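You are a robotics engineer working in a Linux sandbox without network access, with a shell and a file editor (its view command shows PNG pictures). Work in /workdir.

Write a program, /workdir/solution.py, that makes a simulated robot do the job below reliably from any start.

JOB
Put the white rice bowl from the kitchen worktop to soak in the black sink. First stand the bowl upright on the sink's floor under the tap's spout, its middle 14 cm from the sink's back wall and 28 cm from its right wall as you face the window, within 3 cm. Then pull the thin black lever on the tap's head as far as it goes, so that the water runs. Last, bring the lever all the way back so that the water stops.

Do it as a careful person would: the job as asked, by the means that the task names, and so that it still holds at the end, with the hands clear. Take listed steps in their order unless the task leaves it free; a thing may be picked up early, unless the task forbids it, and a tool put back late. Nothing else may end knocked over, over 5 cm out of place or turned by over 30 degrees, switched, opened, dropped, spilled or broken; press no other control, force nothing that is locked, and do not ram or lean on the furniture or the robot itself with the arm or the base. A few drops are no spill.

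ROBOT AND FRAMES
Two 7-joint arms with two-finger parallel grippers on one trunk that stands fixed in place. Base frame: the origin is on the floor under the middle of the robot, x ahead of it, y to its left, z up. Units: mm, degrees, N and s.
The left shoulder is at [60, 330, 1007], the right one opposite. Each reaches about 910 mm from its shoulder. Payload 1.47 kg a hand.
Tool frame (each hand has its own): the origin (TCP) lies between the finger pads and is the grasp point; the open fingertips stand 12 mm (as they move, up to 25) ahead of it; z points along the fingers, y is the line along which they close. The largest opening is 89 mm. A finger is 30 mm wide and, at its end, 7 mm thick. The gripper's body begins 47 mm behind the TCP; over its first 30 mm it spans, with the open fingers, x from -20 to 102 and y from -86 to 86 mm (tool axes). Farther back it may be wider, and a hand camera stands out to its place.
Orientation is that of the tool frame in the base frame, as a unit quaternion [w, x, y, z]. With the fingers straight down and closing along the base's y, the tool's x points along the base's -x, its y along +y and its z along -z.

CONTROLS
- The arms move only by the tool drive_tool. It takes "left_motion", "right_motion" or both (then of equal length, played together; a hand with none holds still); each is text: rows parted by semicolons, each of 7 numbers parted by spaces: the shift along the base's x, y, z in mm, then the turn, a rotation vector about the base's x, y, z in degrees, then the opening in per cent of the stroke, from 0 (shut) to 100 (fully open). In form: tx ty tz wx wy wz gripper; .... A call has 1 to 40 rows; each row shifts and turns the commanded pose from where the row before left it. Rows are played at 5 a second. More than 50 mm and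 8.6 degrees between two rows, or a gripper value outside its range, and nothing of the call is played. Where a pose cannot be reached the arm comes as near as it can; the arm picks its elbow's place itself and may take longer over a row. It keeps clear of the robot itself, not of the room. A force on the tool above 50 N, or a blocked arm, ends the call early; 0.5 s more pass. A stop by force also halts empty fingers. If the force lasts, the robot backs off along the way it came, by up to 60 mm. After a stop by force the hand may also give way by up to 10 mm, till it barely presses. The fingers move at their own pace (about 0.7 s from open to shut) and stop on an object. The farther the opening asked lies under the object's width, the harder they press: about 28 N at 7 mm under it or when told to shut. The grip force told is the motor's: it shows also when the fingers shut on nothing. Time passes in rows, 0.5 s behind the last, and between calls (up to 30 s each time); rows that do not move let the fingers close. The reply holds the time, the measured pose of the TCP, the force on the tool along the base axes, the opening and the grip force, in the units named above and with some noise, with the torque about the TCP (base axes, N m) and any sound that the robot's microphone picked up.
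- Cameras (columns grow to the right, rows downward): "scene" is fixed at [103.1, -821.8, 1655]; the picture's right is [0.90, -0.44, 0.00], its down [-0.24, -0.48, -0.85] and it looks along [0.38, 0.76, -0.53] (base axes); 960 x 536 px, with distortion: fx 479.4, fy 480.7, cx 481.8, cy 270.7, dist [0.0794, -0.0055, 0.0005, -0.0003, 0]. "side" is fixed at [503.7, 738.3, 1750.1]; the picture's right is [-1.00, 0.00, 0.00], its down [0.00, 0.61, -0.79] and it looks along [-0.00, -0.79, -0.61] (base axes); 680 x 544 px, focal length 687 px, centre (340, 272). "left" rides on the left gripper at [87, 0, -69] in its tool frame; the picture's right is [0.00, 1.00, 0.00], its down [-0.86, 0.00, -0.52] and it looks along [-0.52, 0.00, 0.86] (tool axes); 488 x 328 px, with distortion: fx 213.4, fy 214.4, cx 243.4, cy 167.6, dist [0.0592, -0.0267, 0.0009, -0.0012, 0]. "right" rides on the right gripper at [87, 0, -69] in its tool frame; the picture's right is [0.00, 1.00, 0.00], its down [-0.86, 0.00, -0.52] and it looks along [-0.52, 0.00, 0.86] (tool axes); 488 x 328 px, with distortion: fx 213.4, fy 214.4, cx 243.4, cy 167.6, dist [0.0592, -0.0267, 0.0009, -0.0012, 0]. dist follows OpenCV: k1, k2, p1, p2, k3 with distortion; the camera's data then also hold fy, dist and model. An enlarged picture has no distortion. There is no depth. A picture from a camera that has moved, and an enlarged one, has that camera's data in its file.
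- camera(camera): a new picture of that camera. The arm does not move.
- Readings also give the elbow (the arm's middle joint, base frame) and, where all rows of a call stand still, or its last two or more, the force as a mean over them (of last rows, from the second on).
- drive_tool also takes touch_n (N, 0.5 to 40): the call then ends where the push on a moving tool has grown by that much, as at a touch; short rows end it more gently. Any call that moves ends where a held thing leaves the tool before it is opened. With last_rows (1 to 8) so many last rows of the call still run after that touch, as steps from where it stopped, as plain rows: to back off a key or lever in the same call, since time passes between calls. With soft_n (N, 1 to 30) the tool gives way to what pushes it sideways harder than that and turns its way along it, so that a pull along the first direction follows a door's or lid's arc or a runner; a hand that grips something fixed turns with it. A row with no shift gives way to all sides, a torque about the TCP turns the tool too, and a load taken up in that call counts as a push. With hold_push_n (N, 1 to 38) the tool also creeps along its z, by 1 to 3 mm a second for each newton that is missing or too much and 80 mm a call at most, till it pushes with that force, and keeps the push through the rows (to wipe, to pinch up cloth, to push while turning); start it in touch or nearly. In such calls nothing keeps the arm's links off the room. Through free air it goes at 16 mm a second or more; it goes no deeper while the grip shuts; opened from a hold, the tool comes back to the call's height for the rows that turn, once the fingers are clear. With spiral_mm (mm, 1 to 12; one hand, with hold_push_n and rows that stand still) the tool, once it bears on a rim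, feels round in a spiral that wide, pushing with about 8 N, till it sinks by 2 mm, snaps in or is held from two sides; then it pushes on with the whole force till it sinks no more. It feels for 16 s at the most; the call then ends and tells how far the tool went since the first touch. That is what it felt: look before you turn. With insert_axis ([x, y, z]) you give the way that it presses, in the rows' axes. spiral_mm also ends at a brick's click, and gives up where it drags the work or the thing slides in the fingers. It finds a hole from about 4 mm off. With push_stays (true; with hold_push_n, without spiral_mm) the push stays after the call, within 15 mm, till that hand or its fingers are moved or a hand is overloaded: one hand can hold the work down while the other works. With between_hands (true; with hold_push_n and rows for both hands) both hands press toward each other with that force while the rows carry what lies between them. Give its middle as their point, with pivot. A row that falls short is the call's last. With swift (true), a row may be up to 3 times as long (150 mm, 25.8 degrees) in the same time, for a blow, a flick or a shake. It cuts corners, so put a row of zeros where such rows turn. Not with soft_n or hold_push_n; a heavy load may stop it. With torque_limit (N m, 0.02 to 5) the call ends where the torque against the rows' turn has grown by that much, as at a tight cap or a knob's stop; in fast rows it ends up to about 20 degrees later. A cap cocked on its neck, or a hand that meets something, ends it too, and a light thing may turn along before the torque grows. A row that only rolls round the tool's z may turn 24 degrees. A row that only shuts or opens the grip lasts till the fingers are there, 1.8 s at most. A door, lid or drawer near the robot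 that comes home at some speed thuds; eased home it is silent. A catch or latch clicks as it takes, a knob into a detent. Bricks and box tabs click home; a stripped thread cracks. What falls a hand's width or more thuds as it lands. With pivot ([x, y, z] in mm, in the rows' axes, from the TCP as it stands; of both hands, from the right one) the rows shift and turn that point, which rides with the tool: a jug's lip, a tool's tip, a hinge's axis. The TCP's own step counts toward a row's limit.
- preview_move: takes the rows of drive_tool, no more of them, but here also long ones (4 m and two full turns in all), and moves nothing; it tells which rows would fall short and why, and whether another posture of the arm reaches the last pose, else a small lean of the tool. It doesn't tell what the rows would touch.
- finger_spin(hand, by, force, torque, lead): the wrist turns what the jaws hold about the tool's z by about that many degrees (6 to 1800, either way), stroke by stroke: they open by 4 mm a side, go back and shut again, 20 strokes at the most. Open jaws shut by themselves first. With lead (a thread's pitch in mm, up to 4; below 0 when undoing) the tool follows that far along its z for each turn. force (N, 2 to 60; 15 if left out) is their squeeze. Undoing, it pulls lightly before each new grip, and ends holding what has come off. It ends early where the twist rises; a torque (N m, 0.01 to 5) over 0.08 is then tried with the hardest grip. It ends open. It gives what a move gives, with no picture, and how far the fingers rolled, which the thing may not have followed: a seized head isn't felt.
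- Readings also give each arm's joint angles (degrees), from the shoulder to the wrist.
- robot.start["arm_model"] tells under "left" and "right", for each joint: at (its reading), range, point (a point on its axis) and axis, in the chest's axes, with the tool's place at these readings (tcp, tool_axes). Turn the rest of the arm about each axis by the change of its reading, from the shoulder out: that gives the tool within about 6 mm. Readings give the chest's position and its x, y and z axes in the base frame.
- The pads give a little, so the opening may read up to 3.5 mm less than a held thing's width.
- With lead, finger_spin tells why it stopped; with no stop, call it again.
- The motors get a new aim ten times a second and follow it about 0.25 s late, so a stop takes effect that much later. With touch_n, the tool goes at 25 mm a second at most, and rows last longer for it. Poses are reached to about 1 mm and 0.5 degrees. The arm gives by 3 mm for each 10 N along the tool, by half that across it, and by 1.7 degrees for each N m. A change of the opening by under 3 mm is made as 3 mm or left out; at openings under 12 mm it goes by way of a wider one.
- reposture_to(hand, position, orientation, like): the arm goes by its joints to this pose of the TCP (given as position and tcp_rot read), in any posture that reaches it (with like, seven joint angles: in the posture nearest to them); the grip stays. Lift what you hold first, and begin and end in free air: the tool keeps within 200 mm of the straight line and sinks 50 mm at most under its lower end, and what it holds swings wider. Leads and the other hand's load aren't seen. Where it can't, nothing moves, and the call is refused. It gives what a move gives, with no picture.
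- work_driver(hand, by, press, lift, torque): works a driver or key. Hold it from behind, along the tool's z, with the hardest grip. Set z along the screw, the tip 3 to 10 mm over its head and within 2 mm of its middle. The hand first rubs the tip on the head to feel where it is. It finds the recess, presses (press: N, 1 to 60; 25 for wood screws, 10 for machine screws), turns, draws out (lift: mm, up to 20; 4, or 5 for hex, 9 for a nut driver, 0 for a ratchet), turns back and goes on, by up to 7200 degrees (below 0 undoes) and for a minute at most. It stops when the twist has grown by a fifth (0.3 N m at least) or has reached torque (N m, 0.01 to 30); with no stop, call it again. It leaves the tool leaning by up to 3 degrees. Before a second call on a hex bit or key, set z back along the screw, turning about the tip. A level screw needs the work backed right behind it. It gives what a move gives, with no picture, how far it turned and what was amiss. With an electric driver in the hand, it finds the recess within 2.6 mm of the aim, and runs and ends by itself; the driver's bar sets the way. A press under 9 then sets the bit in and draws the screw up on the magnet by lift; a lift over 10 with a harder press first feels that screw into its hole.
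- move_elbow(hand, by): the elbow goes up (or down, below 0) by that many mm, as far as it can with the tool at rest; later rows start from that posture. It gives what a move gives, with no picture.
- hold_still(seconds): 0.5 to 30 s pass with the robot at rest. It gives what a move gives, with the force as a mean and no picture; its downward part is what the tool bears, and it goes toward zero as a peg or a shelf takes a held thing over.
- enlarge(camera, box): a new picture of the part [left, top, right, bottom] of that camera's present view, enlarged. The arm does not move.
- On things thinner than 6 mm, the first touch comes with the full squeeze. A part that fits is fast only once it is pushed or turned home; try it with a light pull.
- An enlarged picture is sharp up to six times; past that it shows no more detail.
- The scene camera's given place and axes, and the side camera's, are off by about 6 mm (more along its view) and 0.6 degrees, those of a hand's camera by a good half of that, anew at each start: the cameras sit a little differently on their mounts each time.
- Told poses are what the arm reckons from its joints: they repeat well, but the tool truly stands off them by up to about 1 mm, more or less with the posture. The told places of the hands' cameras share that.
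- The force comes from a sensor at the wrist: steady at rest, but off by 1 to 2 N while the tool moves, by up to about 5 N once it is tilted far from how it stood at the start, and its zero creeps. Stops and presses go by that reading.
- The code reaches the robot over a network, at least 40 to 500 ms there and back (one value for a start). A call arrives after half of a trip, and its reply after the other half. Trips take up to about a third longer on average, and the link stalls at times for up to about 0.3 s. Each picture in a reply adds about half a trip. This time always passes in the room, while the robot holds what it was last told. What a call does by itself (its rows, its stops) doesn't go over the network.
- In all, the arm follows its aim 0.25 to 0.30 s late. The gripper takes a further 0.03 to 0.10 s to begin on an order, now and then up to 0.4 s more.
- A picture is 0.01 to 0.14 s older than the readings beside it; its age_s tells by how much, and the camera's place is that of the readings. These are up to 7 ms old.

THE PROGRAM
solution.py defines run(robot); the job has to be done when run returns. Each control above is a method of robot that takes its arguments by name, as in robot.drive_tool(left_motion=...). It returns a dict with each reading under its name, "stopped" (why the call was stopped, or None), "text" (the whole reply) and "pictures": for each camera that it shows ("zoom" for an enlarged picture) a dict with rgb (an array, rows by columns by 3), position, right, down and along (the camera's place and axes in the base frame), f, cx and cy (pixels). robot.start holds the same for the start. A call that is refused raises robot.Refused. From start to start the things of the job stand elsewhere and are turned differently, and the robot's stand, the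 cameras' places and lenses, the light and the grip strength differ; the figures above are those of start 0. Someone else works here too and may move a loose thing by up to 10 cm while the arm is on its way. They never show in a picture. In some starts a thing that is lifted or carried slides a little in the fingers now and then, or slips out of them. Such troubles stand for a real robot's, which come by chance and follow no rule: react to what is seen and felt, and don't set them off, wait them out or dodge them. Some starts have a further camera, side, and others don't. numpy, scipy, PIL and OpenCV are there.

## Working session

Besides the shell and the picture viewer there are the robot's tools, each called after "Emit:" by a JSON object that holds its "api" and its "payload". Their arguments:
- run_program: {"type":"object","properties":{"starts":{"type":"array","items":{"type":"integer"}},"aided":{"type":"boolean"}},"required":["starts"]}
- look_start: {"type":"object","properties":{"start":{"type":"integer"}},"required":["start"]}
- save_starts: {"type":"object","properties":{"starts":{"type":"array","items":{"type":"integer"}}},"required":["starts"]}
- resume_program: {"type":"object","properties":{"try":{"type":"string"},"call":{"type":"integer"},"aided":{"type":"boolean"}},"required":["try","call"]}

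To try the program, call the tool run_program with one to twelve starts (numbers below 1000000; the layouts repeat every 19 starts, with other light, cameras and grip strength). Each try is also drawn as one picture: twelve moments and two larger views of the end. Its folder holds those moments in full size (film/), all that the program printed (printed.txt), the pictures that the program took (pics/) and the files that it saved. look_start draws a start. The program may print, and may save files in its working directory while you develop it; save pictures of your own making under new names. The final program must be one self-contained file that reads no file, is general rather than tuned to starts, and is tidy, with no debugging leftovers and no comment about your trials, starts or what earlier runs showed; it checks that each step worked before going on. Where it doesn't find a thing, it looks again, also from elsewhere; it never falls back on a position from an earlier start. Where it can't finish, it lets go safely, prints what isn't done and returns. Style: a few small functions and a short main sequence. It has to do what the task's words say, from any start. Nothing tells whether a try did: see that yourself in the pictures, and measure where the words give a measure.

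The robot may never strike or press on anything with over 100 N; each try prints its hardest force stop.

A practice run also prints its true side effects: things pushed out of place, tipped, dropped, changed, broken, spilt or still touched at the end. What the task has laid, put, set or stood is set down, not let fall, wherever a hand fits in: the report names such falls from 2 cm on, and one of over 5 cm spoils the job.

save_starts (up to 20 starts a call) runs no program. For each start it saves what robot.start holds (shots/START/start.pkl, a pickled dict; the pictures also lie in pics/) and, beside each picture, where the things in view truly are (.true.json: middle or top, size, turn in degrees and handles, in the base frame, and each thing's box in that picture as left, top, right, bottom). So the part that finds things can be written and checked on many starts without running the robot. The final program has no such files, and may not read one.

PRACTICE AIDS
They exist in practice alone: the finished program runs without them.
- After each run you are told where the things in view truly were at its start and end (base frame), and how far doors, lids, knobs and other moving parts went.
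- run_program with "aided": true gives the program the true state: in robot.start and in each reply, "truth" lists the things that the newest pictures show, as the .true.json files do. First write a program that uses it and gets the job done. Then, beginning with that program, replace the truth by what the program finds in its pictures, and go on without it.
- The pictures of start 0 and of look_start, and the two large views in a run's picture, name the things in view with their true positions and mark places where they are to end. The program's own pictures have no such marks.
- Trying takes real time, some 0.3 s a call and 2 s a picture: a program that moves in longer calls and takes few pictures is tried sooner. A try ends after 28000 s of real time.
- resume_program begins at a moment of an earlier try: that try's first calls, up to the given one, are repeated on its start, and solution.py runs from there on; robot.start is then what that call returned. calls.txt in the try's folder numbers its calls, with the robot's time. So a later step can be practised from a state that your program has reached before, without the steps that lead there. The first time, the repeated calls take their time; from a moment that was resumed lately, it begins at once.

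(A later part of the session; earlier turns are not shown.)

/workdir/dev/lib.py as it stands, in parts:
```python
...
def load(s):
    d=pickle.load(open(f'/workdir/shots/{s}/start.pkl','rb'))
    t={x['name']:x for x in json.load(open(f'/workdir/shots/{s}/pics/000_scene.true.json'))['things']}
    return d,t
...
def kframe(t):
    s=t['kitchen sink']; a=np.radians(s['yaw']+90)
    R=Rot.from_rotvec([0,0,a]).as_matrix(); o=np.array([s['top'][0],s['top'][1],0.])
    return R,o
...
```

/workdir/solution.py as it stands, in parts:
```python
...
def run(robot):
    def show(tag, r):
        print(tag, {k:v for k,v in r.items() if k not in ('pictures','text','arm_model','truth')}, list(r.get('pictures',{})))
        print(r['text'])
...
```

View /workdir/pics/a.png

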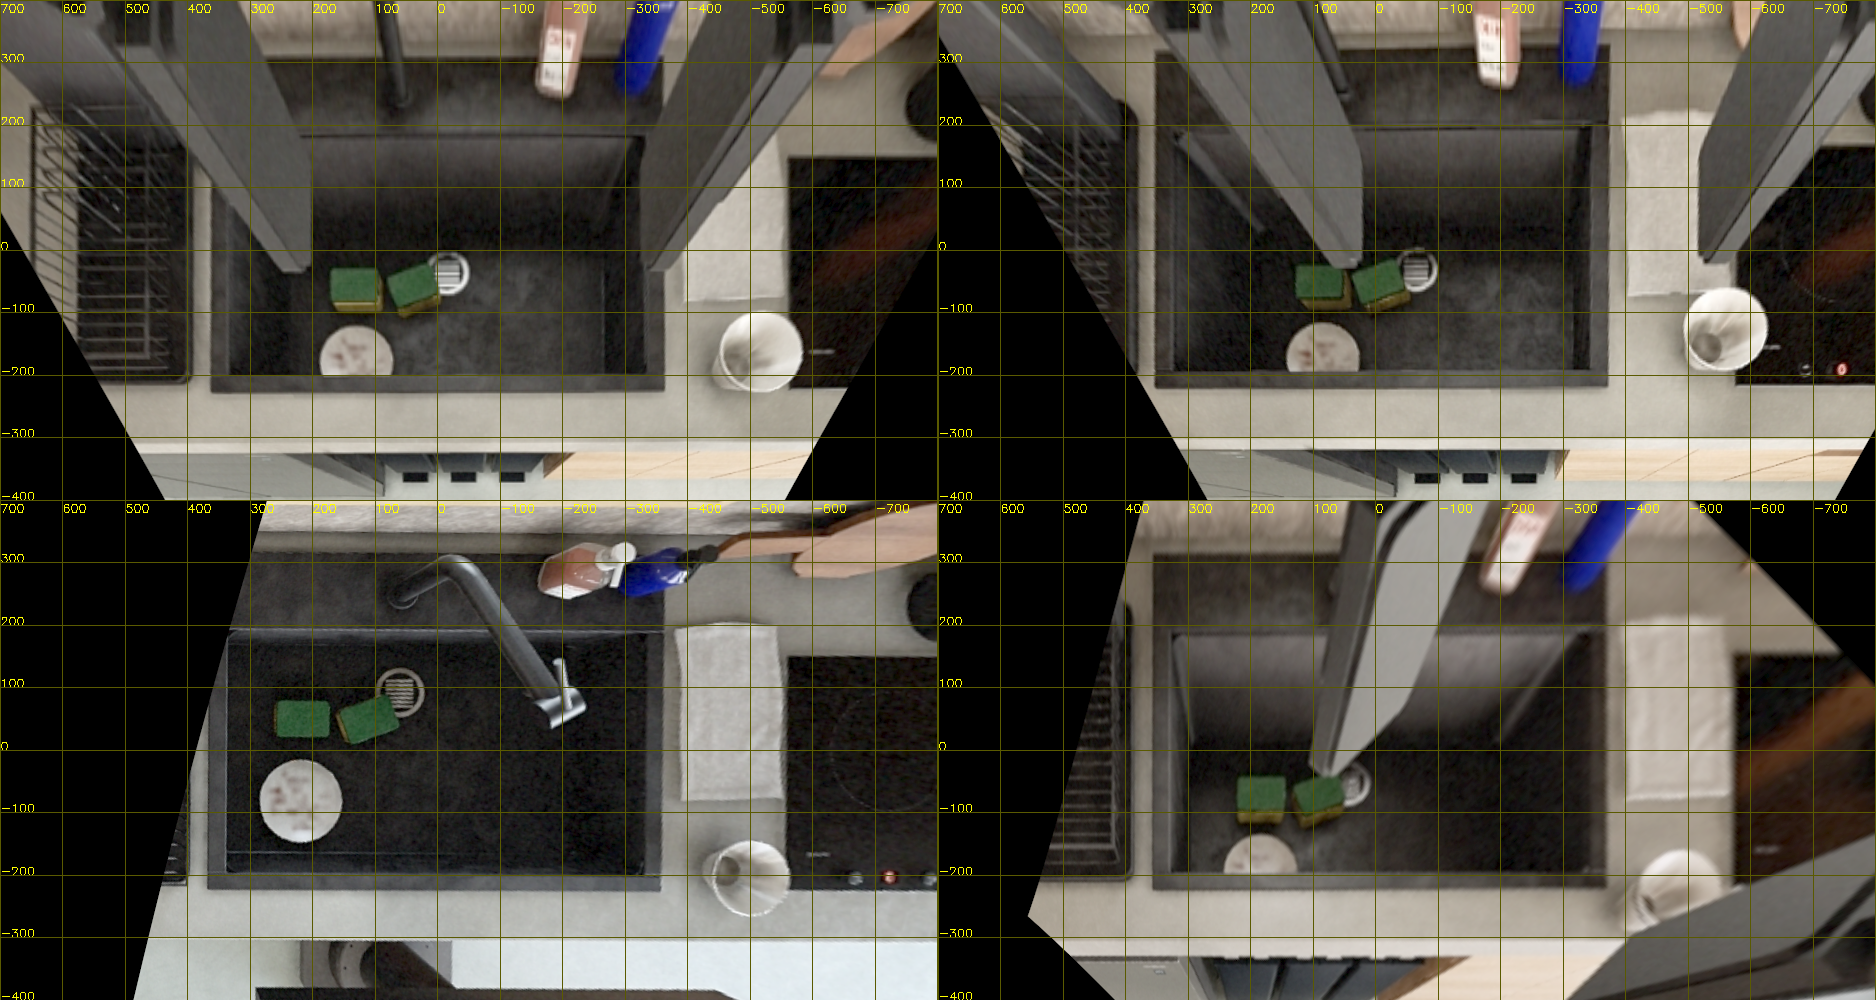

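```bash
cd /workdir/dev; cat > kin.py <<'EOF'
from lib import *
class Arm:
    def __init__(s,start,hand):
        m=start['arm_model'][hand]; c=np.array(start['chest position'])
        s.at=np.radians(m['at']); s.rng=np.radians(m['range']); s.pt=np.array(m['point'])+c; s.ax=np.array(m['axis']); s.ax/=np.linalg.norm(s.ax,axis=1)[:,None]
        s.tcp=np.array(m['tcp'])+c; s.R=np.array(m['tool_axes']).T
    def fk(s,q):
        R=np.eye(3);t=np.zeros(3);P=[];A=[]
        for i in range(7):
            P.append(R@s.pt[i]+t);A.append(R@s.ax[i])
            r=cv2.Rodrigues(s.ax[i]*(q[i]-s.at[i]))[0]
            t=t+R@(s.pt[i]-r@s.pt[i]);R=R@r
        return R@s.tcp+t,R@s.R,np.array(P),np.array(A)
    def ik(s,p,R,q,it=60,free=(0,1,3,4,5,6)):
        q=q.copy();free=list(free)
        for k in range(it):
            pp,RR,P,A=s.fk(q)
            e=np.r_[(p-pp)/300,cv2.Rodrigues(R@RR.T)[0].ravel()]
            if np.linalg.norm(e)<1e-3: return q,True
            J=np.r_[np.cross(A,pp-P).T/300,A.T][:,free]
            dq=J.T@np.linalg.solve(J@J.T+1e-3*np.eye(6),e)
            q[free]+=dq*min(1,0.4/abs(dq).max())
            q[:6]=np.clip(q[:6],s.rng[:6,0],s.rng[:6,1])
        return q,False
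if __name__=='__main__':
    d,t=load(0)
    np.set_printoptions(suppress=True,precision=1)
    for h in ('left','right'):
        a=Arm(d,h)
        for q in ([0,0,0,0,0,0,0],[0,0,0,90,0,90,0],[20,20,0,90,0,90,0],[0,0,0,180,0,90,0],[0,0,0,15,0,0,0]):
            p,R,P,A=a.fk(np.radians(q)); print(h,q,'tcp',p,'z',R[:,2],'x',R[:,0],'elbow',P[3],'wrist',P[5],np.linalg.norm(P[5]-P[0]).round())
EOF
python3 kin.py
```

```text
left [0, 0, 0, 0, 0, 0, 0] tcp [ -41.1  330.2 1889.5] z [-0.  0.  1.] x [-1.  0. -0.] elbow [ 112.5  330.1 1300.1] wrist [  34.9  330.1 1642.6] 636.0
left [0, 0, 0, 90, 0, 90, 0] tcp [ 531.   330.2 1130.9] z [ 0. -0. -1.] x [1. 0. 0.] elbow [ 112.5  330.1 1300.1] wrist [ 455.   330.1 1377.7] 542.0
left [20, 20, 0, 90, 0, 90, 0] tcp [515.7 164.3 962.3] z [-0.3  0.1 -0.9] x [ 0.9 -0.3 -0.3] elbow [ 200.5  279.  1264.5] wrist [ 527.9  159.9 1220.2] 542.0
left [0, 0, 0, 180, 0, 90, 0] tcp [-56.8 330.1 881.5] z [-1. -0. -0.] x [ 0. -0. -1.] elbow [ 112.5  330.1 1300.1] wrist [190.  330.1 957.6] 139.0
left [0, 0, 0, 15, 0, 0, 0] tcp [ 116.6  330.2 1909.1] z [0.3 0.  1. ] x [-1.   0.   0.3] elbow [ 112.5  330.1 1300.1] wrist [ 126.2  330.1 1651. ] 647.0
right [0, 0, 0, 0, 0, 0, 0] tcp [ -41.  -329.8 1889.4] z [-0.  0.  1.] x [-1.  0. -0.] elbow [ 112.5 -329.9 1300.1] wrist [  35.  -329.9 1642.6] 636.0
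right [0, 0, 0, 90, 0, 90, 0] tcp [ 531.  -329.8 1130.8] z [ 0.  0. -1.] x [ 1. -0.  0.] elbow [ 112.5 -329.9 1300.1] wrist [ 455.  -329.9 1377.6] 542.0
right [20, 20, 0, 90, 0, 90, 0] tcp [ 515.6 -164.   962.3] z [-0.3 -0.1 -0.9] x [ 0.9  0.3 -0.3] elbow [ 200.5 -278.8 1264.5] wrist [ 527.9 -159.7 1220.2] 542.0
right [0, 0, 0, 180, 0, 90, 0] tcp [ -56.8 -329.8  881.6] z [-1.  0. -0.] x [ 0.  0. -1.] elbow [ 112.5 -329.9 1300.1] wrist [ 190.  -329.9  957.6] 139.0
right [0, 0, 0, 15, 0, 0, 0] tcp [ 116.8 -329.8 1909.1] z [0.3 0.  1. ] x [-1.  -0.   0.3] elbow [ 112.5 -329.9 1300.1] wrist [ 126.2 -329.9 1651. ] 647.0
```

```bash
cd /workdir/dev; cat > a2.py <<'EOF'
from kin import *
np.set_printoptions(suppress=True,precision=0,linewidth=200)
Z=np.array([0,0,1.])
def hv(a): return np.array([np.cos(np.radians(a)),np.sin(np.radians(a)),0])
def rimpose(c,az,side,tilt=27):
    r=hv(az);t=np.radians(tilt)
    z=-r*np.sin(t)-Z*np.cos(t); x=side*np.cross(Z,r); y=np.cross(z,x)
    return c+r*56.5+Z*57+z*15,np.c_[x,y,z]
def solve(a,h,p,R):
    az=np.arctan2(*(p-a.pt[0])[1::-1]); sg=-1 if h=='left' else 1
    q=np.radians([0,10,0,90,0,80,0]);q[0]=sg*az
    # seed j7
    best=None
    for j7 in (0,90,-90):
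        q[6]=np.radians(j7); r,ok=a.ik(p,R,q)
        if ok: r[6]=(r[6]+np.pi)%(2*np.pi)-np.pi; return r
    return None
for s in (0,1,2,4,8,9,10,15):
    d,t=load(s);RK,o=kframe(t)
    b=np.array(t['rice bowl']['centre']);b[2]=930; g=RK@[60,-60,775]+o
    for h in ('left','right'):
        a=Arm(d,h)
        for name,c in (('pick',b),('place',g)):
            v=a.pt[0]-c; a0=np.degrees(np.arctan2(v[1],v[0])); out=[]
            for da in (-90,-60,-30,0,30,60,90):
                side=1 if da<=0 else -1
                p,R=rimpose(c,a0+da,side)
                if R[:,0]@v>0 and da!=0: p,R=rimpose(c,a0+da,-side)
                q=solve(a,h,p,R)
                if q is None: out.append('      -      ')
                else:
                    P=a.fk(q)[2]; w=(P[5]-o)@RK
                    out.append('%3d(%4d,%4d)'%(np.linalg.norm(P[5]-P[0]),w[0],w[2]))
            print(s,h[0],name.ljust(5),int(np.hypot(*v[:2])),' '.join(out))
EOF
python3 a2.py
```

```text
0 l pick  824       -             -       639(-212,1167) 614(-278,1159) 639(-325,1167)       -             -      
0 l place 678 623(  63,1051) 543( -19,1041) 482( -97,1025) 448(-141,1004) 482(-128,1025) 543(-113,1041) 623( -67,1051)
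0 r pick  365 385(-212,1212) 309(-295,1198) 238(-366,1175) 204(-402,1159) 238(-386,1175) 309(-338,1197) 385(-270,1211)
0 r place 682 628( -69,1051) 548(-113,1040) 486(-128,1025) 453(-139,1004) 486( -95,1025) 548( -17,1040) 628(  65,1050)
1 l pick  890       -             -             -             -             -             -             -      
1 l place 745       -       607( -15,1036) 544( -94,1020) 516(-138,1004) 544(-136,1020) 607(-121,1036)       -      
1 r pick  374 392(-250,1211) 315(-334,1197) 244(-412,1175) 210(-454,1159) 244(-449,1175) 315(-417,1197) 392(-361,1211)
1 r place 705       -       569(-113,1039) 506(-137,1023) 475(-149,1004) 506(-108,1023) 569( -32,1039)       -      
2 l pick  682       -       573(-176,1189) 506(-257,1171) 477(-312,1159) 506(-338,1171) 573(-352,1189)       -      
2 l place 668 615(  27,1052) 535( -52,1041) 473(-121,1026) 438(-161,1004) 473(-137,1026) 535(-103,1041) 615( -42,1052)
2 r pick  426 433(-272,1210) 354(-338,1196) 283(-381,1175) 249(-394,1159) 283(-358,1175) 354(-285,1196) 433(-203,1210)
2 r place 807       -             -       602(-135,1017) 577(-123,1004) 602( -74,1017)       -             -      
4 l pick  761       -       644(-213,1184) 579(-296,1169) 553(-351,1158) 579(-374,1169) 644(-379,1184)       -      
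4 l place 804       -             -       600(-135,1017) 575(-166,1003) 600(-151,1017)       -             -      
4 r pick  564 550(-285,1206) 468(-352,1193) 399(-395,1174) 368(-409,1159) 399(-374,1174) 468(-304,1193) 550(-222,1206)
4 r place 958       -             -             -             -             -             -             -      
8 l pick  885       -             -             -             -             -             -             -      
8 l place 722       -       585( -25,1038) 522(-102,1022) 492(-145,1004) 522(-137,1022) 585(-117,1038)       -      
8 r pick  436 441(-193,1210) 362(-276,1196) 291(-348,1175) 257(-385,1159) 291(-372,1175) 362(-329,1196) 441(-264,1210)
8 r place 727       -       589(-118,1038) 527(-136,1022) 497(-143,1004) 527(-100,1022) 589( -23,1037)       -      
9 l pick  778       -             -       595(-274,1169) 569(-335,1158) 595(-382,1169)       -             -      
9 l place 696 641(  77,1049) 561(  -5,1039) 498( -86,1024) 467(-131,1003) 498(-125,1024) 561(-116,1039) 641( -77,1049)
9 r pick  775       -             -       592(-434,1169) 566(-474,1159) 592(-474,1169)       -             -      
9 r place 1049       -             -             -             -             -             -             -      
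10 l pick  643 619(-127,1203) 538(-193,1190) 470(-271,1172) 441(-325,1158) 470(-357,1172) 538(-382,1190) 619(-378,1203)
10 l place 608 558(  35,1055) 479( -44,1045) 419(-113,1030) 378(-158,1003) 419(-128,1030) 479(-100,1045) 558( -43,1055)
10 r pick  774       -             -       591(-417,1169) 565(-445,1159) 591(-432,1169)       -             -      
10 r place 1082       -             -             -             -             -             -             -      
15 l pick  509 502(-179,1208) 421(-257,1195) 351(-338,1175) 318(-387,1158) 351(-399,1175) 421(-398,1195) 502(-366,1208)
15 l place 645 593( -13,1053) 513( -85,1043) 452(-135,1027) 416(-169,1004) 452(-132,1027) 513( -77,1043) 593(  -3,1053)
15 r pick  468 467(-359,1209) 387(-398,1195) 316(-408,1175) 283(-401,1158) 316(-353,1175) 387(-273,1195) 467(-193,1209)
15 r place 940       -             -             -             -             -             -             -      
```

```bash
cd /workdir; cat > dev/mot.py <<'EOF'
import numpy as np, cv2
from scipy.spatial.transform import Rotation as Rot
UP=np.array([0,0,1.])
def heading(a): return np.array([np.cos(np.radians(a)),np.sin(np.radians(a)),0.])
def bearing(v): return np.degrees(np.arctan2(v[1],v[0]))
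def turn(axis,deg): return Rot.from_rotvec(np.asarray(axis,float)*deg,degrees=True).as_matrix()
def frame(z,x):
    z=z/np.linalg.norm(z); x=x-z*(x@z); x/=np.linalg.norm(x); return np.c_[x,np.cross(z,x),z]
def aim(az,lean): return heading(az)*np.sin(np.radians(lean))-UP*np.cos(np.radians(lean))
class Hand:
    def __init__(s,robot,name):
        s.robot,s.name,s.last=robot,name,robot.start
        s.shoulder=np.array(robot.start['chest position'])+robot.start['arm_model'][name]['point'][0] if 'arm_model' in robot.start else np.array([60,330. if name=='left' else -330.,1007])
        s.grip=100
    def read(s,k): return np.array(s.last[f'{s.name}_{k}'],float)
    @property
    def pose(s): return s.read('position'),Rot.from_quat(np.roll(s.read('tcp_rot'),-1)).as_matrix()
    def log(s,tag):
        r=s.last
        extra={k:v for k,v in r.items() if not k.startswith(('left_','right_','chest','t','pictures','arm_model')) and v is not None and 'allow' not in k}
        print(tag,'t',r['t'],'p',s.read('position'),'F',s.read('force'),'T',s.read('torque'),'w',s.read('width'),s.read('gripper_force'),'q',s.read('joint angles'),'el',s.read('elbow'),extra,r.get(s.name+'_mean force',''))
    def rows(s,poses,step,spin):
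        p,R=s.pose; out=[]
        for q,Q in poses:
            w=Rot.from_matrix(Q@R.T).as_rotvec(degrees=True)
            n=max(1,int(np.ceil(max(np.linalg.norm(q-p)/step,np.linalg.norm(w)/spin))))
            out+=[np.r_[(q-p)/n,w/n,s.grip]]*n; p,R=q,Q
        return out
    def play(s,rows,tag='',**kw):
        for i in range(0,len(rows),40):
            text=';'.join(' '.join(f'{v:.3f}' for v in r) for r in rows[i:i+40])
            s.last=s.robot.drive_tool(**{s.name+'_motion':text},**kw); s.log(tag)
            if s.last['stopped']: break
    def move(s,*poses,step=40,spin=7,tag='move',**kw): s.play(s.rows(poses,step,spin),tag,**kw)
    def jaws(s,mm,n=3,**kw):
        s.grip=min(100,mm/0.89); s.play([np.r_[np.zeros(6),s.grip]]*n,'jaws',**kw)
    def swing(s,p,R,like=None):
        az=bearing(p-s.shoulder)*(-1 if s.name=='left' else 1)
        s.last=s.robot.reposture_to(hand=s.name,position=[float(v) for v in p],orientation=[float(v) for v in np.roll(Rot.from_matrix(R).as_quat(),1)],like=like or [float(az),0,0,90,0,70,0]); s.log('swing')
    def look(s): return s.robot.camera(camera=s.name)['pictures'][s.name]
def truth(robot):
    t={x['name']:x for x in robot.camera(camera='scene')['truth']} if False else None
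EOF
cat > dev/exp1.py <<'EOF'
def things(r):
    t=r['truth']
    if isinstance(t,dict): t=t['things']
    return {x['name']:x for x in t}
def rim(c,az,side,depth=8):
    z=aim(az,27); return c-heading(az)*56.5+UP*57+z*depth, frame(z,heading(az+90*side))
def run(robot):
    np.set_printoptions(suppress=True,precision=2,linewidth=200)
    t=things(robot.start); s=t['kitchen sink']; K=turn(UP,s['yaw']+90); o=np.array([*s['top'][:2],0.])
    W=lambda *v: K@np.array(v,float)+o
    goal=W(60,-60,775); bowl=np.array([*t['rice bowl']['centre'][:2],930.])
    hands=[Hand(robot,n) for n in ('left','right')]
    hands.sort(key=lambda h:max(np.linalg.norm((x-h.shoulder)[:2]) for x in (goal,bowl)))
    h,idle=hands
    az=80*np.sign(idle.shoulder[1])
    idle.swing(idle.shoulder+heading(az)*330+UP*250,frame(-UP,heading(az)))
    az=bearing(o-h.shoulder)
    h.swing(o-heading(az)*220+UP*1350,frame(aim(az,45),UP))
    h.look()
    az=bearing(goal-h.shoulder); side=np.sign(bearing(bowl-h.shoulder)-az)
    h.grip=50
    p,R=rim(bowl,az,side)
    h.move((p-R[:,2]*110,R))
    r=robot.camera(camera=h.name); t=things(r); print(t['rice bowl']); bowl=np.array([*t['rice bowl']['centre'][:2],930.])
    p,R=rim(bowl,az,side)
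    h.move((p-R[:,2]*110,R),(p-R[:,2]*45,R))
    h.move((p,R),step=5,touch_n=5)
    r=robot.camera(camera=h.name); print(things(r)['rice bowl'])
    h.last=robot.hold_still(seconds=0.5); h.log('before')
    h.jaws(0,5)
    h.move((p+UP*28,R),step=10)
    h.last=robot.hold_still(seconds=0.5); h.log('lifted')
    r=robot.camera(camera=h.name); print(things(r)['rice bowl'])
    h.move(rim(W(30,-210,958),az,side),rim(goal+UP*20,az,side),step=25)
    r=robot.camera(camera=h.name); print(things(r)['rice bowl'])
    robot.camera(camera='scene')
    h.move(rim(goal-UP*10,az,side),step=2,touch_n=3)
    h.last=robot.hold_still(seconds=0.5); h.log('down')
    robot.camera(camera='scene')
    h.jaws(35,4)
    p,R=h.pose
    h.move((p-R[:,2]*50,R),step=15)
    h.move((p-R[:,2]*110,R))
    r=robot.camera(camera=h.name); print(things(r)['rice bowl'])
EOF
cat dev/mot.py dev/exp1.py > solution.py
```

```text
(no output)
```

Emit:
{"api": "run_program", "payload": {"starts": [0,4], "aided": true}}

```text
start 0: the program crashed; ended at 4 s after 2 calls; force stops 0; side effects: none; picture: runs/003_start0/film.png
truly, at the start (base frame, mm): rice bowl middle [416.0, -414.0, 959.0], turned 89.0 degrees; kitchen sink top [595.0, 65.0, 775.0], turned -90.0 degrees; kitchen tap lever middle [685.0, 38.0, 1211.0], turned to -0.0 degrees (shut 0.0, open 40.0)
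truly, at the end (base frame, mm): rice bowl middle [416.0, -414.0, 959.0], turned 89.0 degrees; kitchen sink top [595.0, 65.0, 775.0], turned -90.0 degrees; kitchen tap lever middle [685.0, 38.0, 1211.0], turned to -0.0 degrees (shut 0.0, open 40.0)
truly, parts that move: kitchen tap lever turns from 0 (shut) to 40 (open) degrees: -0 at the start, -0 to -0 on the way, -0 at the end
swing t 4.1 p [ 117.   655.3 1257. ] F [ 0.1  0.3 -0.3] T [-0.04  0.01 -0.01] w 88.8 0.1 q [-77.  -16.7  -2.2  84.6  -0.6 112.1   0.8] el [  50.1  297.2 1303. ] {} 
Traceback (most recent call last):
  File "solution.py", line 60, in run
    h.swing(o-heading(az)*220+UP*1350,frame(aim(az,45),UP))
    ~~~~~~~^^^^^^^^^^^^^^^^^^^^^^^^^^^^^^^^^^^^^^^^^^^^^^^^
  File "solution.py", line 39, in swing
    s.last=s.robot.reposture_to(hand=s.name,position=[float(v) for v in p],orientation=[float(v) for v in np.roll(Rot.from_matrix(R).as_quat(),1)],like=like or [float(az),0,0,90,0,70,0]); s.log('swing')
           ~~~~~~~~~~~~~~~~~~~~^^^^^^^^^^^^^^^^^^^^^^^^^^^^^^^^^^^^^^^^^^^^^^^^^^^^^^^^^^^^^^^^^^^^^^^^^^^^^^^^^^^^^^^^^^^^^^^^^^^^^^^^^^^^^^^^^^^^^^^^^^^^^^^^^^^^^^^^^^^^^^^^^^^^^^^^^^^
Refused: it found no way there; nothing moved

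start 4: the program crashed; ended at 4 s after 2 calls; force stops 0; side effects: none; picture: runs/003_start4/film.png
truly, at the start (base frame, mm): rice bowl middle [609.0, -198.0, 959.0], turned 0.0 degrees; kitchen sink top [795.0, 265.0, 775.0], turned -90.0 degrees; kitchen tap lever middle [885.0, 237.0, 1211.0], turned to -0.0 degrees (shut 0.0, open 40.0)
truly, at the end (base frame, mm): rice bowl middle [609.0, -198.0, 959.0], turned 0.0 degrees; kitchen sink top [795.0, 265.0, 775.0], turned -90.0 degrees; kitchen tap lever middle [885.0, 237.0, 1211.0], turned to -0.0 degrees (shut 0.0, open 40.0)
truly, parts that move: kitchen tap lever turns from 0 (shut) to 40 (open) degrees: -0 at the start, -0 to -0 on the way, -0 at the end
swing t 3.5 p [ 116.9 -655.3 1256.8] F [ 0.  -0.2 -0.2] T [ 0.01  0.01 -0.02] w 88.8 0.1 q [-77.5 -16.5  -1.8  84.3  -0.5 112.4   0.7] el [  51.1 -298.1 1303.1] {} 
Traceback (most recent call last):
  File "solution.py", line 60, in run
    h.swing(o-heading(az)*220+UP*1350,frame(aim(az,45),UP))
    ~~~~~~~^^^^^^^^^^^^^^^^^^^^^^^^^^^^^^^^^^^^^^^^^^^^^^^^
  File "solution.py", line 39, in swing
    s.last=s.robot.reposture_to(hand=s.name,position=[float(v) for v in p],orientation=[float(v) for v in np.roll(Rot.from_matrix(R).as_quat(),1)],like=like or [float(az),0,0,90,0,70,0]); s.log('swing')
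           ~~~~~~~~~~~~~~~~~~~~^^^^^^^^^^^^^^^^^^^^^^^^^^^^^^^^^^^^^^^^^^^^^^^^^^^^^^^^^^^^^^^^^^^^^^^^^^^^^^^^^^^^^^^^^^^^^^^^^^^^^^^^^^^^^^^^^^^^^^^^^^^^^^^^^^^^^^^^^^^^^^^^^^^^^^^^^^^
Refused: it found no way there; nothing moved
```

```bash
cd /workdir; cat > dev/exp2.py <<'EOF'
def things(r):
    t=r['truth']
    if isinstance(t,dict): t=t['things']
    return {x['name']:x for x in t}
def run(robot):
    np.set_printoptions(suppress=True,precision=2,linewidth=200)
    t=things(robot.start); s=t['kitchen sink']; K=turn(UP,s['yaw']+90); o=np.array([*s['top'][:2],0.])
    W=lambda *v: K@np.array(v,float)+o
    goal=W(60,-60,775); bowl=np.array([*t['rice bowl']['centre'][:2],930.])
    hands=[Hand(robot,n) for n in ('left','right')]
    hands.sort(key=lambda h:max(np.linalg.norm((x-h.shoulder)[:2]) for x in (goal,bowl)))
    h,idle=hands
    az=80*np.sign(idle.shoulder[1])
    idle.swing(idle.shoulder+heading(az)*330+UP*250,frame(-UP,heading(az)))
    az=bearing(o-h.shoulder)
    p,R=o-heading(az)*220+UP*1350,frame(aim(az,45),UP)
    print(p,R)
    def tr(p,R):
        try: h.swing(p,R)
        except robot.Refused as e: print('refused',p,e)
    tr(h.shoulder+heading(az)*330+UP*280,frame(-UP,heading(az)))
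    tr(p,R)
    tr(p,frame(aim(az,25),UP))
    tr(p,R)
    h.move((p,R))
    h.look()
EOF
cat dev/mot.py dev/exp2.py > solution.py
```

```text
(no output)
```

Emit:
{"api": "run_program", "payload": {"starts": [0,4], "aided": true}}

```text
start 0: the program ran to its end; ended at 14 s after 7 calls; force stops 0; side effects: none; picture: runs/004_start0/film.png
truly, at the start (base frame, mm): rice bowl middle [416.0, -414.0, 959.0], turned 89.0 degrees; kitchen sink top [595.0, 65.0, 775.0], turned -90.0 degrees; kitchen tap lever middle [685.0, 38.0, 1211.0], turned to -0.0 degrees (shut 0.0, open 40.0)
truly, at the end (base frame, mm): rice bowl middle [416.0, -414.0, 959.0], turned 89.0 degrees; kitchen sink top [595.0, 65.0, 775.0], turned -90.0 degrees; kitchen tap lever middle [685.0, 38.0, 1211.0], turned to -0.0 degrees (shut 0.0, open 40.0)
truly, parts that move: kitchen tap lever turns from 0 (shut) to 40 (open) degrees: -0 at the start, -0 to -0 on the way, -0 at the end
swing t 4.1 p [ 117.1  655.3 1257.1] F [ 0.1  0.4 -0.2] T [-0.04  0.01 -0.01] w 88.8 0.1 q [-77.9 -16.7  -1.6  84.5  -0.4 112.1   0.6] el [  51.1  297.2 1303. ] {} 
[ 418.    -65.65 1350.  ] [[ 0.57  0.59  0.57]
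 [ 0.42 -0.8   0.42]
 [ 0.71  0.   -0.71]]
swing t 7.8 p [ 325.9 -133.9 1287.1] F [ 0.1 -0.1  0.1] T [0.01 0.03 0.  ] w 88.8 0.1 q [ 31.  -12.3   3.9  74.1   1.2 118.2  -1.2] el [  48.9 -332.8 1303.9] {} 
swing t 9.7 p [ 418.1  -65.8 1349.4] F [-1.4 -0.8 -0.9] T [ 0.14 -0.22 -0.01] w 88.8 0.1 q [-16.4 -33.8  28.6  97.2  33.1  70.4 -21.9] el [ -52.1 -271.  1275.9] {} 
swing t 11.7 p [ 417.6  -65.6 1349.7] F [-1.1 -0.6 -0.5] T [ 0.1  -0.16  0.  ] w 88.8 0.0 q [35.4 -7.8  1.  68.1  0.  94.7  0.1] el [  69.9 -321.9 1304. ] {} 
refused [ 418.    -65.65 1350.  ] it found no way there; nothing moved
move t 13.2 p [ 418.6  -65.3 1350.3] F [-1.5 -0.7 -1.2] T [ 0.14 -0.24 -0.02] w 88.8 0.1 q [ 35.  -26.7   0.8  98.9   0.9  62.9  -0.5] el [ -10.1 -378.1 1292. ] {}

start 4: the program ran to its end; ended at 16 s after 7 calls; force stops 0; side effects: none; picture: runs/004_start4/film.png
truly, at the start (base frame, mm): rice bowl middle [609.0, -198.0, 959.0], turned 0.0 degrees; kitchen sink top [795.0, 265.0, 775.0], turned -90.0 degrees; kitchen tap lever middle [885.0, 237.0, 1211.0], turned to -0.0 degrees (shut 0.0, open 40.0)
truly, at the end (base frame, mm): rice bowl middle [609.0, -198.0, 959.0], turned 0.0 degrees; kitchen sink top [795.0, 265.0, 775.0], turned -90.0 degrees; kitchen tap lever middle [885.0, 237.0, 1211.0], turned to -0.0 degrees (shut 0.0, open 40.0)
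truly, parts that move: kitchen tap lever turns from 0 (shut) to 40 (open) degrees: -0 at the start, -0 to -0 on the way, -0 at the end
swing t 3.5 p [ 116.9 -655.3 1256.8] F [ 0.  -0.2 -0.2] T [ 0.01  0.01 -0.02] w 88.8 0.1 q [-77.5 -16.5  -1.8  84.3  -0.5 112.4   0.7] el [  51.1 -298.1 1303.1] {} 
[ 575.85  284.35 1350.  ] [[ 0.7  -0.09  0.7 ]
 [-0.06 -1.   -0.06]
 [ 0.71 -0.   -0.71]]
swing t 7.0 p [ 388.9  300.7 1286.8] F [-0.1 -0.6  0. ] T [ 0.09 -0.02  0.  ] w 88.8 0.0 q [  8.8 -12.3  -2.6  74.3  -0.8 118.2   0.6] el [  48.9  334.  1304. ] {} 
swing t 10.4 p [ 575.3  284.6 1350.5] F [-0.6  0.1  0.2] T [ 0.01 -0.03  0.02] w 88.8 0.0 q [-94.7  30.5 130.8  86.1 -43.4  71.6  24.6] el [  90.   452.2 1277.2] {} 
swing t 13.8 p [ 576.   284.2 1350.2] F [ 0.2 -0.4  0. ] T [0.06 0.04 0.03] w 88.8 0.0 q [ 2.7  9.9  3.2 46.4 -1.  98.5  0.3] el [ 162.   321.9 1287.1] {} 
refused [ 575.85  284.35 1350.  ] it found no way there; nothing moved
move t 15.3 p [ 575.7  284.7 1349.6] F [ 0.  -0.1  0. ] T [0.   0.01 0.02] w 88.8 0.2 q [  1.8 -13.7   2.4  87.9   1.4  61.2  -0.9] el [  41.9  327.7 1303.9] {}
```

```bash
cd /workdir; python3 - <<'EOF'
s=open('dev/exp1.py').read()
s=s.replace("    h.swing(o-heading(az)*220+UP*1350,frame(aim(az,45),UP))\n","    h.swing(h.shoulder+heading(az)*330+UP*280,frame(-UP,heading(az)))\n    h.grip=0\n    h.move((o-heading(az)*220+UP*1350,frame(aim(az,45),UP)))\n")
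open('dev/exp1.py','w').write(s)
EOF
cat dev/mot.py dev/exp1.py > solution.py
```

```text
(no output)
```

Emit:
{"api": "run_program", "payload": {"starts": [0,4], "aided": true}}

```text
start 0: the program ran to its end; ended at 41 s after 24 calls; force stops 0; side effects: none; picture: runs/005_start0/film.png
truly, at the start (base frame, mm): rice bowl middle [416.0, -414.0, 959.0], turned 89.0 degrees; kitchen sink top [595.0, 65.0, 775.0], turned -90.0 degrees; kitchen tap lever middle [685.0, 38.0, 1211.0], turned to -0.0 degrees (shut 0.0, open 40.0)
truly, at the end (base frame, mm): rice bowl middle [367.0, -336.0, 959.0], turned 119.0 degrees; kitchen sink top [595.0, 65.0, 775.0], turned -90.0 degrees; kitchen tap lever middle [685.0, 38.0, 1211.0], turned to -0.0 degrees (shut 0.0, open 40.0); sponge middle [650.0, 130.0, 791.0]; dish soap middle [875.0, -125.0, 998.0], turned -105.0 degrees; side plate middle [500.0, 250.0, 786.0], turned -90.0 degrees; sponge middle [650.0, 250.0, 791.0]; dish soap pump middle [868.0, -123.0, 1081.0], slid to -0.0 (shut 0.0, open 13.0); white counter cloth middle [663.0, -406.0, 933.0], its own corners [[519.0, -329.0, 933.0], [527.0, -490.0, 933.0], [802.0, -477.0, 935.0], [795.0, -316.0, 933.0]], 100% lying open; hand soap middle [875.0, -245.0, 995.0], turned -130.0 degrees; hand soap pump middle [870.0, -241.0, 1076.0], slid to -0.0 (shut 0.0, open 13.0)
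truly, parts that move: kitchen tap lever turns from 0 (shut) to 40 (open) degrees: -0 at the start, -0 to -0 on the way, -0 at the end; induction hob minus button slides from 0 (shut) to 3 (open) mm: -0 at the start, -0 to -0 on the way, -0 at the end; induction hob plus button slides from 0 (shut) to 3 (open) mm: -0 at the start, -0 to -0 on the way, -0 at the end; induction hob power button slides from 0 (shut) to 3 (open) mm: -0 at the start, -0 to -0 on the way, -0 at the end; dish soap pump slides from 0 (shut) to 13 (open) mm: -0 at the start, -0 to -0 on the way, -0 at the end; hand soap pump slides from 0 (shut) to 13 (open) mm: -0 at the start, -0 to -0 on the way, -0 at the end
, as far along as the tool got", 'stopped in row 9 (right hand)': "the force on the tool changed by as much as was asked; the commanded pose now lies on the row's line, as far along as the tool got"} 
{'name': 'rice bowl', 'centre': [368.0, -359.0, 959.0], 'size': [116.0, 116.0, 57.0], 'yaw': 92.0, 'tilt': 0, 'foot_top_z': [930.0, 987.0]}
before t 19.3 p [ 363.2 -444.9  995.4] F [-0.8 -0.7 -0.5] T [ 0.11 -0.12  0.02] w 44.8 0.1 q [ -0.8 -48.5 -29.6 154.3  -0.1  53.5  35.7] el [-130.  -353.1 1235.1] {} [-0.79, -0.67, -0.54]
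jaws t 21.5 p [ 362.9 -444.4  995.4] F [-0.8 -0.6 -0.5] T [ 0.1  -0.14  0.02] w 0.0 22.9 q [ -0.9 -48.6 -29.5 154.4  -0.1  53.5  35.7] el [-130.  -353.1 1235.1] {} [-0.8, -0.63, -0.47]
move t 22.6 p [ 370.6 -439.1 1008.8] F [-0.8 -0.8 -0.5] T [ 0.12 -0.12  0.02] w 0.0 22.6 q [  0.2 -47.4 -28.2 151.9   0.9  55.   37.2] el [-124.  -354.8 1239. ] {} 
lifted t 23.8 p [ 370.4 -439.2 1008.4] F [-0.7 -0.7 -0.5] T [ 0.11 -0.11  0.02] w 0.0 22.4 q [  0.2 -47.4 -28.2 152.    0.9  55.   37.2] el [-124.  -354.8 1239. ] {} [-0.8, -0.72, -0.52]
{'name': 'rice bowl', 'centre': [368.0, -359.0, 959.0], 'size': [116.0, 116.0, 57.0], 'yaw': 92.0, 'tilt': 0, 'foot_top_z': [930.0, 987.0]}
move t 29.4 p [608.7 -20.3 845.3] F [-0.2 -0.8 -0.4] T [ 0.12 -0.06  0.05] w 0.0 22.6 q [ 30.5  25.7  -1.  115.2   0.3  12.   90.4] el [ 211.1 -241.9 1248. ] {} 
{'name': 'rice bowl', 'centre': [367.0, -336.0, 959.0], 'size': [116.0, 116.0, 57.0], 'yaw': 119.0, 'tilt': 0, 'foot_top_z': [930.0, 987.0]}
move t 34.0 p [608.4 -20.5 815.4] F [-0.7 -0.6 -0.4] T [ 0.09 -0.1   0.02] w 0.0 22.4 q [ 29.9  29.4  -0.4 115.5   0.7   8.1  89.4] el [ 224.9 -235.9 1236.1] {} 
down t 35.2 p [608.4 -20.6 815.4] F [-0.7 -0.7 -0.1] T [ 0.1  -0.1   0.03] w 0.0 22.4 q [ 29.9  29.4  -0.4 115.5   0.7   8.1  89.4] el [ 224.9 -235.9 1236.1] {} [-0.65, -0.61, -0.31]
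jaws t 37.4 p [608.3 -20.5 815.4] F [-0.6 -0.5 -0.4] T [ 0.08 -0.09  0.02] w 34.8 0.1 q [ 29.9  29.4  -0.4 115.5   0.7   8.1  89.4] el [ 224.9 -235.9 1236.1] {} [-0.6, -0.63, -0.3]
move t 39.0 p [588.6 -31.7 858.9] F [-0.3 -0.6 -0.4] T [ 0.1  -0.06  0.04] w 34.8 0.1 q [ 30.2  20.6  -0.7 120.6   0.8  11.7  89.3] el [ 192.  -254.1 1263. ] {} 
move t 40.3 p [564.7 -45.3 913.3] F [-0.4 -0.7 -0.4] T [ 0.1  -0.08  0.03] w 34.8 0.1 q [ 30.6  10.1  -1.2 125.    0.5  17.9  89.5] el [ 148.9 -279.  1286.1] {} 
{'name': 'rice bowl', 'centre': [367.0, -336.0, 959.0], 'size': [116.0, 116.0, 57.0], 'yaw': 119.0, 'tilt': 0, 'foot_top_z': [930.0, 987.0]}

start 4: the program ran to its end; ended at 39 s after 24 calls; force stops 0; side effects: none; picture: runs/005_start4/film.png
truly, at the start (base frame, mm): rice bowl middle [609.0, -198.0, 959.0], turned 0.0 degrees; kitchen sink top [795.0, 265.0, 775.0], turned -90.0 degrees; kitchen tap lever middle [885.0, 237.0, 1211.0], turned to -0.0 degrees (shut 0.0, open 40.0)
truly, at the end (base frame, mm): rice bowl middle [852.0, 205.0, 804.0], turned 0.0 degrees; kitchen sink top [795.0, 265.0, 775.0], turned -90.0 degrees; kitchen tap lever middle [885.0, 237.0, 1211.0], turned to -0.0 degrees (shut 0.0, open 40.0); sponge middle [850.0, 330.0, 791.0]; side plate middle [700.0, 450.0, 786.0], turned -90.0 degrees; sponge middle [850.0, 450.0, 791.0]; dish soap middle [1075.0, 75.0, 998.0], turned -105.0 degrees; dish soap pump middle [1068.0, 77.0, 1081.0], slid to -0.0 (shut 0.0, open 13.0); hand soap middle [1075.0, -45.0, 995.0], turned -130.0 degrees; plastic waste bin right lid middle [834.0, 212.0, 498.0], turned to -0.0 degrees (shut 0.0, open 84.0); hand soap pump middle [1070.0, -41.0, 1076.0], slid to -0.0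 (shut 0.0, open 13.0); white counter cloth middle [863.0, -206.0, 933.0], its own corners [[719.0, -129.0, 933.0], [727.0, -291.0, 933.0], [1002.0, -277.0, 935.0], [995.0, -117.0, 933.0]], 100% lying open; plastic waste bin left lid middle [834.0, 314.0, 498.0], turned to -0.0 degrees (shut 0.0, open 84.0)
truly, parts that move: kitchen tap lever turns from 0 (shut) to 40 (open) degrees: -0 at the start, -0 to -0 on the way, -0 at the end; induction hob minus button slides from 0 (shut) to 3 (open) mm: -0 at the start, -0 to -0 on the way, -0 at the end; induction hob plus button slides from 0 (shut) to 3 (open) mm: -0 at the start, -0 to -0 on the way, -0 at the end; induction hob power button slides from 0 (shut) to 3 (open) mm: -0 at the start, -0 to -0 on the way, -0 at the end; plastic waste bin right lid turns from 0 (shut) to 84 (open) degrees: -0 at the start, -0 to -0 on the way, -0 at the end; plastic waste bin left lid turns from 0 (shut) to 84 (open) degrees: -0 at the start, -0 to -0 on the way, -0 at the end; can bin left lid turns from 0 (shut) to 84 (open) degrees: -0 at the start, -0 to -0 on the way, -0 at the end; dish soap pump slides from 0 (shut) to 13 (open) mm: -0 at the start, -0 to -0 on the way, -0 at the end
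t_top_z': [930.0, 987.0]}
before t 19.9 p [ 557.  -190.   979.6] F [-0.2 -0.3  0. ] T [ 0.04 -0.02  0.03] w 44.8 0.1 q [ 35.5  38.   23.6  71.4 -39.1  58.  -30. ] el [ 225.1  186.  1207.8] {} [-0.24, -0.25, -0.1]
jaws t 22.0 p [ 557.4 -189.7  981.1] F [-0.1  0.4  2.3] T [ 0.08 -0.26  0.1 ] w 7.6 24.8 q [ 35.6  37.6  23.3  72.  -39.6  57.4 -29.3] el [ 224.2  187.1 1210. ] {} [0.02, 0.32, 1.7]
move t 23.2 p [ 555.6 -189.7 1006. ] F [ 0.  -0.5 -1.1] T [0.07 0.09 0.03] w 7.6 24.7 q [ 35.7  37.4  24.3  68.1 -37.4  61.6 -32.2] el [ 223.   185.9 1211.1] {} 
lifted t 24.3 p [ 556.1 -189.4 1006.3] F [-0.2 -0.5 -1.4] T [0.07 0.04 0.04] w 7.6 25.1 q [ 35.7  37.4  24.3  68.1 -37.4  61.6 -32.2] el [ 223.   185.9 1211.1] {} [-0.1, -0.31, -1.34]
{'name': 'rice bowl', 'centre': [605.0, -197.0, 983.0], 'size': [116.0, 116.0, 57.0], 'yaw': 0.0, 'tilt': 2, 'foot_top_z': [952.0, 1013.0]}
move t 29.9 p [802.9 212.6 845.2] F [-0.2 -0.5 -1.7] T [0.06 0.02 0.05] w 7.6 25.2 q [ -6.9  49.3  21.6  78.  -28.5  29.9 -73.7] el [ 314.9  340.9 1161. ] {} 
{'name': 'rice bowl', 'centre': [852.0, 205.0, 822.0], 'size': [116.0, 116.0, 57.0], 'yaw': 0.0, 'tilt': 1, 'foot_top_z': [791.0, 852.0]}
move t 33.3 p [803.4 212.8 827. ] F [-0.2  0.   0.2] T [-0.01 -0.07  0.02] w 7.6 24.4 q [ -6.4  50.9  20.6  78.3 -29.3  27.6 -72.9] el [ 319.   340.8 1153.1] {'stopped': "stopped in row 12 (left hand): the force on the tool changed by as much as was asked; the commanded pose now lies on the row's line, as far along as the tool got", 'stopped in row 12 (left hand)': "the force on the tool changed by as much as was asked; the commanded pose now lies on the row's line, as far along as the tool got"} 
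down t 34.4 p [803.4 212.8 827. ] F [ 0.1 -0.2 -0.2] T [ 0.03 -0.01  0.04] w 7.6 24.9 q [ -6.4  50.9  20.6  78.2 -29.2  27.6 -72.9] el [ 319.   340.8 1153.1] {} [0.1, -0.14, -0.15]
jaws t 36.4 p [803.5 212.8 827.1] F [ 0.  -0.2  0.1] T [0.02 0.02 0.03] w 34.8 0.1 q [ -6.6  51.2  21.   77.8 -28.8  28.4 -73.4] el [ 319.   340.8 1153.1] {} [0.05, -0.22, -0.07]
move t 37.9 p [780.  215.9 871.1] F [ 0.  -0.2 -0.1] T [0.02 0.01 0.02] w 34.8 0.1 q [ -9.4  42.6  23.2  85.5 -27.4  29.5 -73.5] el [ 293.9  348.  1190. ] {} 
move t 38.9 p [754.7 220.9 925. ] F [-0.1 -0.3 -0.5] T [ 0.02 -0.03  0.03] w 34.8 0.1 q [-13.   33.5  26.5  91.6 -24.3  32.4 -75.1] el [ 261.1  352.  1225.2] {} 
{'name': 'rice bowl', 'centre': [852.0, 205.0, 804.0], 'size': [116.0, 116.0, 57.0], 'yaw': 0.0, 'tilt': 0, 'foot_top_z': [775.0, 832.0]}
```

```bash
cd /workdir; cut -c1-330 runs/005_start0/printed.txt | head -14; echo; cut -c1-330 runs/005_start4/printed.txt | head -9; ls runs/005_start0/pics runs/005_start4/pics
```

```text
swing t 4.1 p [ 117.   654.6 1257. ] F [0.1 0.1 0.3] T [-0.02  0.01  0.  ] w 88.8 0.1 q [-77.8 -16.8  -1.6  84.6  -0.5 112.2   0.4] el [  51.1  297.2 1303. ] {} 
swing t 7.8 p [ 325.9 -133.8 1287.5] F [0.2 0.  0. ] T [-0.01  0.04  0.  ] w 88.8 0.0 q [ 31.6 -12.2   3.5  74.1   1.  118.3  -1.2] el [  49.  -332.9 1303.9] {} 
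move t 9.9 p [ 417.6  -65.7 1349.3] F [-1.3 -0.6 -1. ] T [ 0.13 -0.21  0.  ] w 0.0 22.1 q [ 34.3 -27.    1.4  99.3   0.9  62.7  -0.3] el [ -11.7 -377.8 1291.9] {} 
move t 13.8 p [ 326.3 -464.9 1077.2] F [-1.1 -0.6 -0.7] T [ 0.1  -0.17  0.01] w 44.8 0.2 q [ -3.8 -53.9 -27.7 142.8  -0.6  70.8  36.7] el [-150.9 -340.9 1216.7] {} 
{'name': 'rice bowl', 'centre': [416.0, -414.0, 959.0], 'size': [116.0, 116.0, 57.0], 'yaw': 89.0, 'tilt': 0, 'foot_top_z': [930.0, 987.0]}
move t 15.4 p [ 353.2 -450.3 1020.8] F [-0.6 -0.5 -0.3] T [ 0.07 -0.1   0.02] w 44.8 0.0 q [ -1.8 -50.9 -28.8 151.2  -0.7  58.9  36.8] el [-139.1 -349.1 1227.3] {} 
move t 17.8 p [ 364.  -445.1  995.2] F [-0.9 -0.6 -0.6] T [ 0.09 -0.14  0.01] w 44.8 0.2 q [ -0.7 -48.3 -29.7 154.3  -0.1  53.3  35.6] el [-129.1 -354.  1235.9] {'stopped': "stopped in row 9 (right hand): the force on the tool changed by as much as was asked; the commanded pose now lies on the row's line, as far along as the too
{'name': 'rice bowl', 'centre': [368.0, -359.0, 959.0], 'size': [116.0, 116.0, 57.0], 'yaw': 92.0, 'tilt': 0, 'foot_top_z': [930.0, 987.0]}
before t 19.3 p [ 363.2 -444.9  995.4] F [-0.8 -0.7 -0.5] T [ 0.11 -0.12  0.02] w 44.8 0.1 q [ -0.8 -48.5 -29.6 154.3  -0.1  53.5  35.7] el [-130.  -353.1 1235.1] {} [-0.79, -0.67, -0.54]
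jaws t 21.5 p [ 362.9 -444.4  995.4] F [-0.8 -0.6 -0.5] T [ 0.1  -0.14  0.02] w 0.0 22.9 q [ -0.9 -48.6 -29.5 154.4  -0.1  53.5  35.7] el [-130.  -353.1 1235.1] {} [-0.8, -0.63, -0.47]
move t 22.6 p [ 370.6 -439.1 1008.8] F [-0.8 -0.8 -0.5] T [ 0.12 -0.12  0.02] w 0.0 22.6 q [  0.2 -47.4 -28.2 151.9   0.9  55.   37.2] el [-124.  -354.8 1239. ] {} 
lifted t 23.8 p [ 370.4 -439.2 1008.4] F [-0.7 -0.7 -0.5] T [ 0.11 -0.11  0.02] w 0.0 22.4 q [  0.2 -47.4 -28.2 152.    0.9  55.   37.2] el [-124.  -354.8 1239. ] {} [-0.8, -0.72, -0.52]
{'name': 'rice bowl', 'centre': [368.0, -359.0, 959.0], 'size': [116.0, 116.0, 57.0], 'yaw': 92.0, 'tilt': 0, 'foot_top_z': [930.0, 987.0]}
move t 29.4 p [608.7 -20.3 845.3] F [-0.2 -0.8 -0.4] T [ 0.12 -0.06  0.05] w 0.0 22.6 q [ 30.5  25.7  -1.  115.2   0.3  12.   90.4] el [ 211.1 -241.9 1248. ] {} 

swing t 3.5 p [ 116.9 -655.3 1256.8] F [ 0.  -0.2 -0.2] T [ 0.01  0.01 -0.02] w 88.8 0.1 q [-77.5 -16.5  -1.8  84.3  -0.5 112.4   0.7] el [  51.1 -298.1 1303.1] {} 
swing t 7.0 p [ 388.9  300.7 1286.8] F [-0.1 -0.6  0. ] T [ 0.09 -0.02  0.  ] w 88.8 0.0 q [  8.8 -12.3  -2.6  74.3  -0.8 118.2   0.6] el [  48.9  334.  1304. ] {} 
move t 9.2 p [ 575.5  284.5 1350.1] F [ 0.  -0.3 -0.4] T [ 0.02 -0.02  0.04] w 0.0 20.2 q [  8.3 -14.   -2.7  88.5  -0.7  60.5   0.5] el [  40.   335.2 1304.2] {} 
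move t 13.6 p [ 507.5 -180.6 1078.8] F [-0.3 -0.3  0.1] T [ 0.03 -0.03  0.04] w 44.8 0.1 q [ 35.9  27.9  26.9  71.4 -35.3  67.7 -31.6] el [ 191.   205.9 1243.9] {} 
{'name': 'rice bowl', 'centre': [609.0, -198.0, 959.0], 'size': [116.0, 116.0, 57.0], 'yaw': 0.0, 'tilt': 0, 'foot_top_z': [930.0, 987.0]}
move t 16.0 p [ 536.1 -187.3 1019.8] F [ 0.1 -0.5 -0.1] T [0.06 0.02 0.05] w 44.8 0.0 q [ 35.7  33.6  25.1  71.9 -37.5  62.  -30.6] el [ 210.9  193.9 1225. ] {} 
move t 18.6 p [ 557.2 -189.9  979.3] F [-0.1 -0.4  0. ] T [0.05 0.   0.04] w 44.8 0.0 q [ 35.5  38.1  23.6  71.4 -39.1  58.  -30. ] el [ 226.   186.1 1207.9] {} 
{'name': 'rice bowl', 'centre': [609.0, -198.0, 959.0], 'size': [116.0, 116.0, 57.0], 'yaw': 0.0, 'tilt': 0, 'foot_top_z': [930.0, 987.0]}
before t 19.9 p [ 557.  -190.   979.6] F [-0.2 -0.3  0. ] T [ 0.04 -0.02  0.03] w 44.8 0.1 q [ 35.5  38.   23.6  71.4 -39.1  58.  -30. ] el [ 225.1  186.  1207.8] {} [-0.24, -0.25, -0.1]
runs/005_start0/pics:
000_left.json
000_left.png
000_right.json
000_right.png
000_scene.json
000_scene.png
000_side.json
000_side.png
005_right.json
005_right.png
008_right.json
008_right.png
011_right.json
011_right.png
017_right.json
017_right.png
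020_right.json
020_right.png
021_scene.json
021_scene.png
025_scene.json
025_scene.png
029_right.json
029_right.png

runs/005_start4/pics:
000_left.json
000_left.png
000_right.json
000_right.png
000_scene.json
000_scene.png
000_side.json
000_side.png
005_left.json
005_left.png
008_left.json
008_left.png
012_left.json
012_left.png
018_left.json
018_left.png
021_left.json
021_left.png
022_scene.json
022_scene.png
025_scene.json
025_scene.png
029_left.json
029_left.png
```

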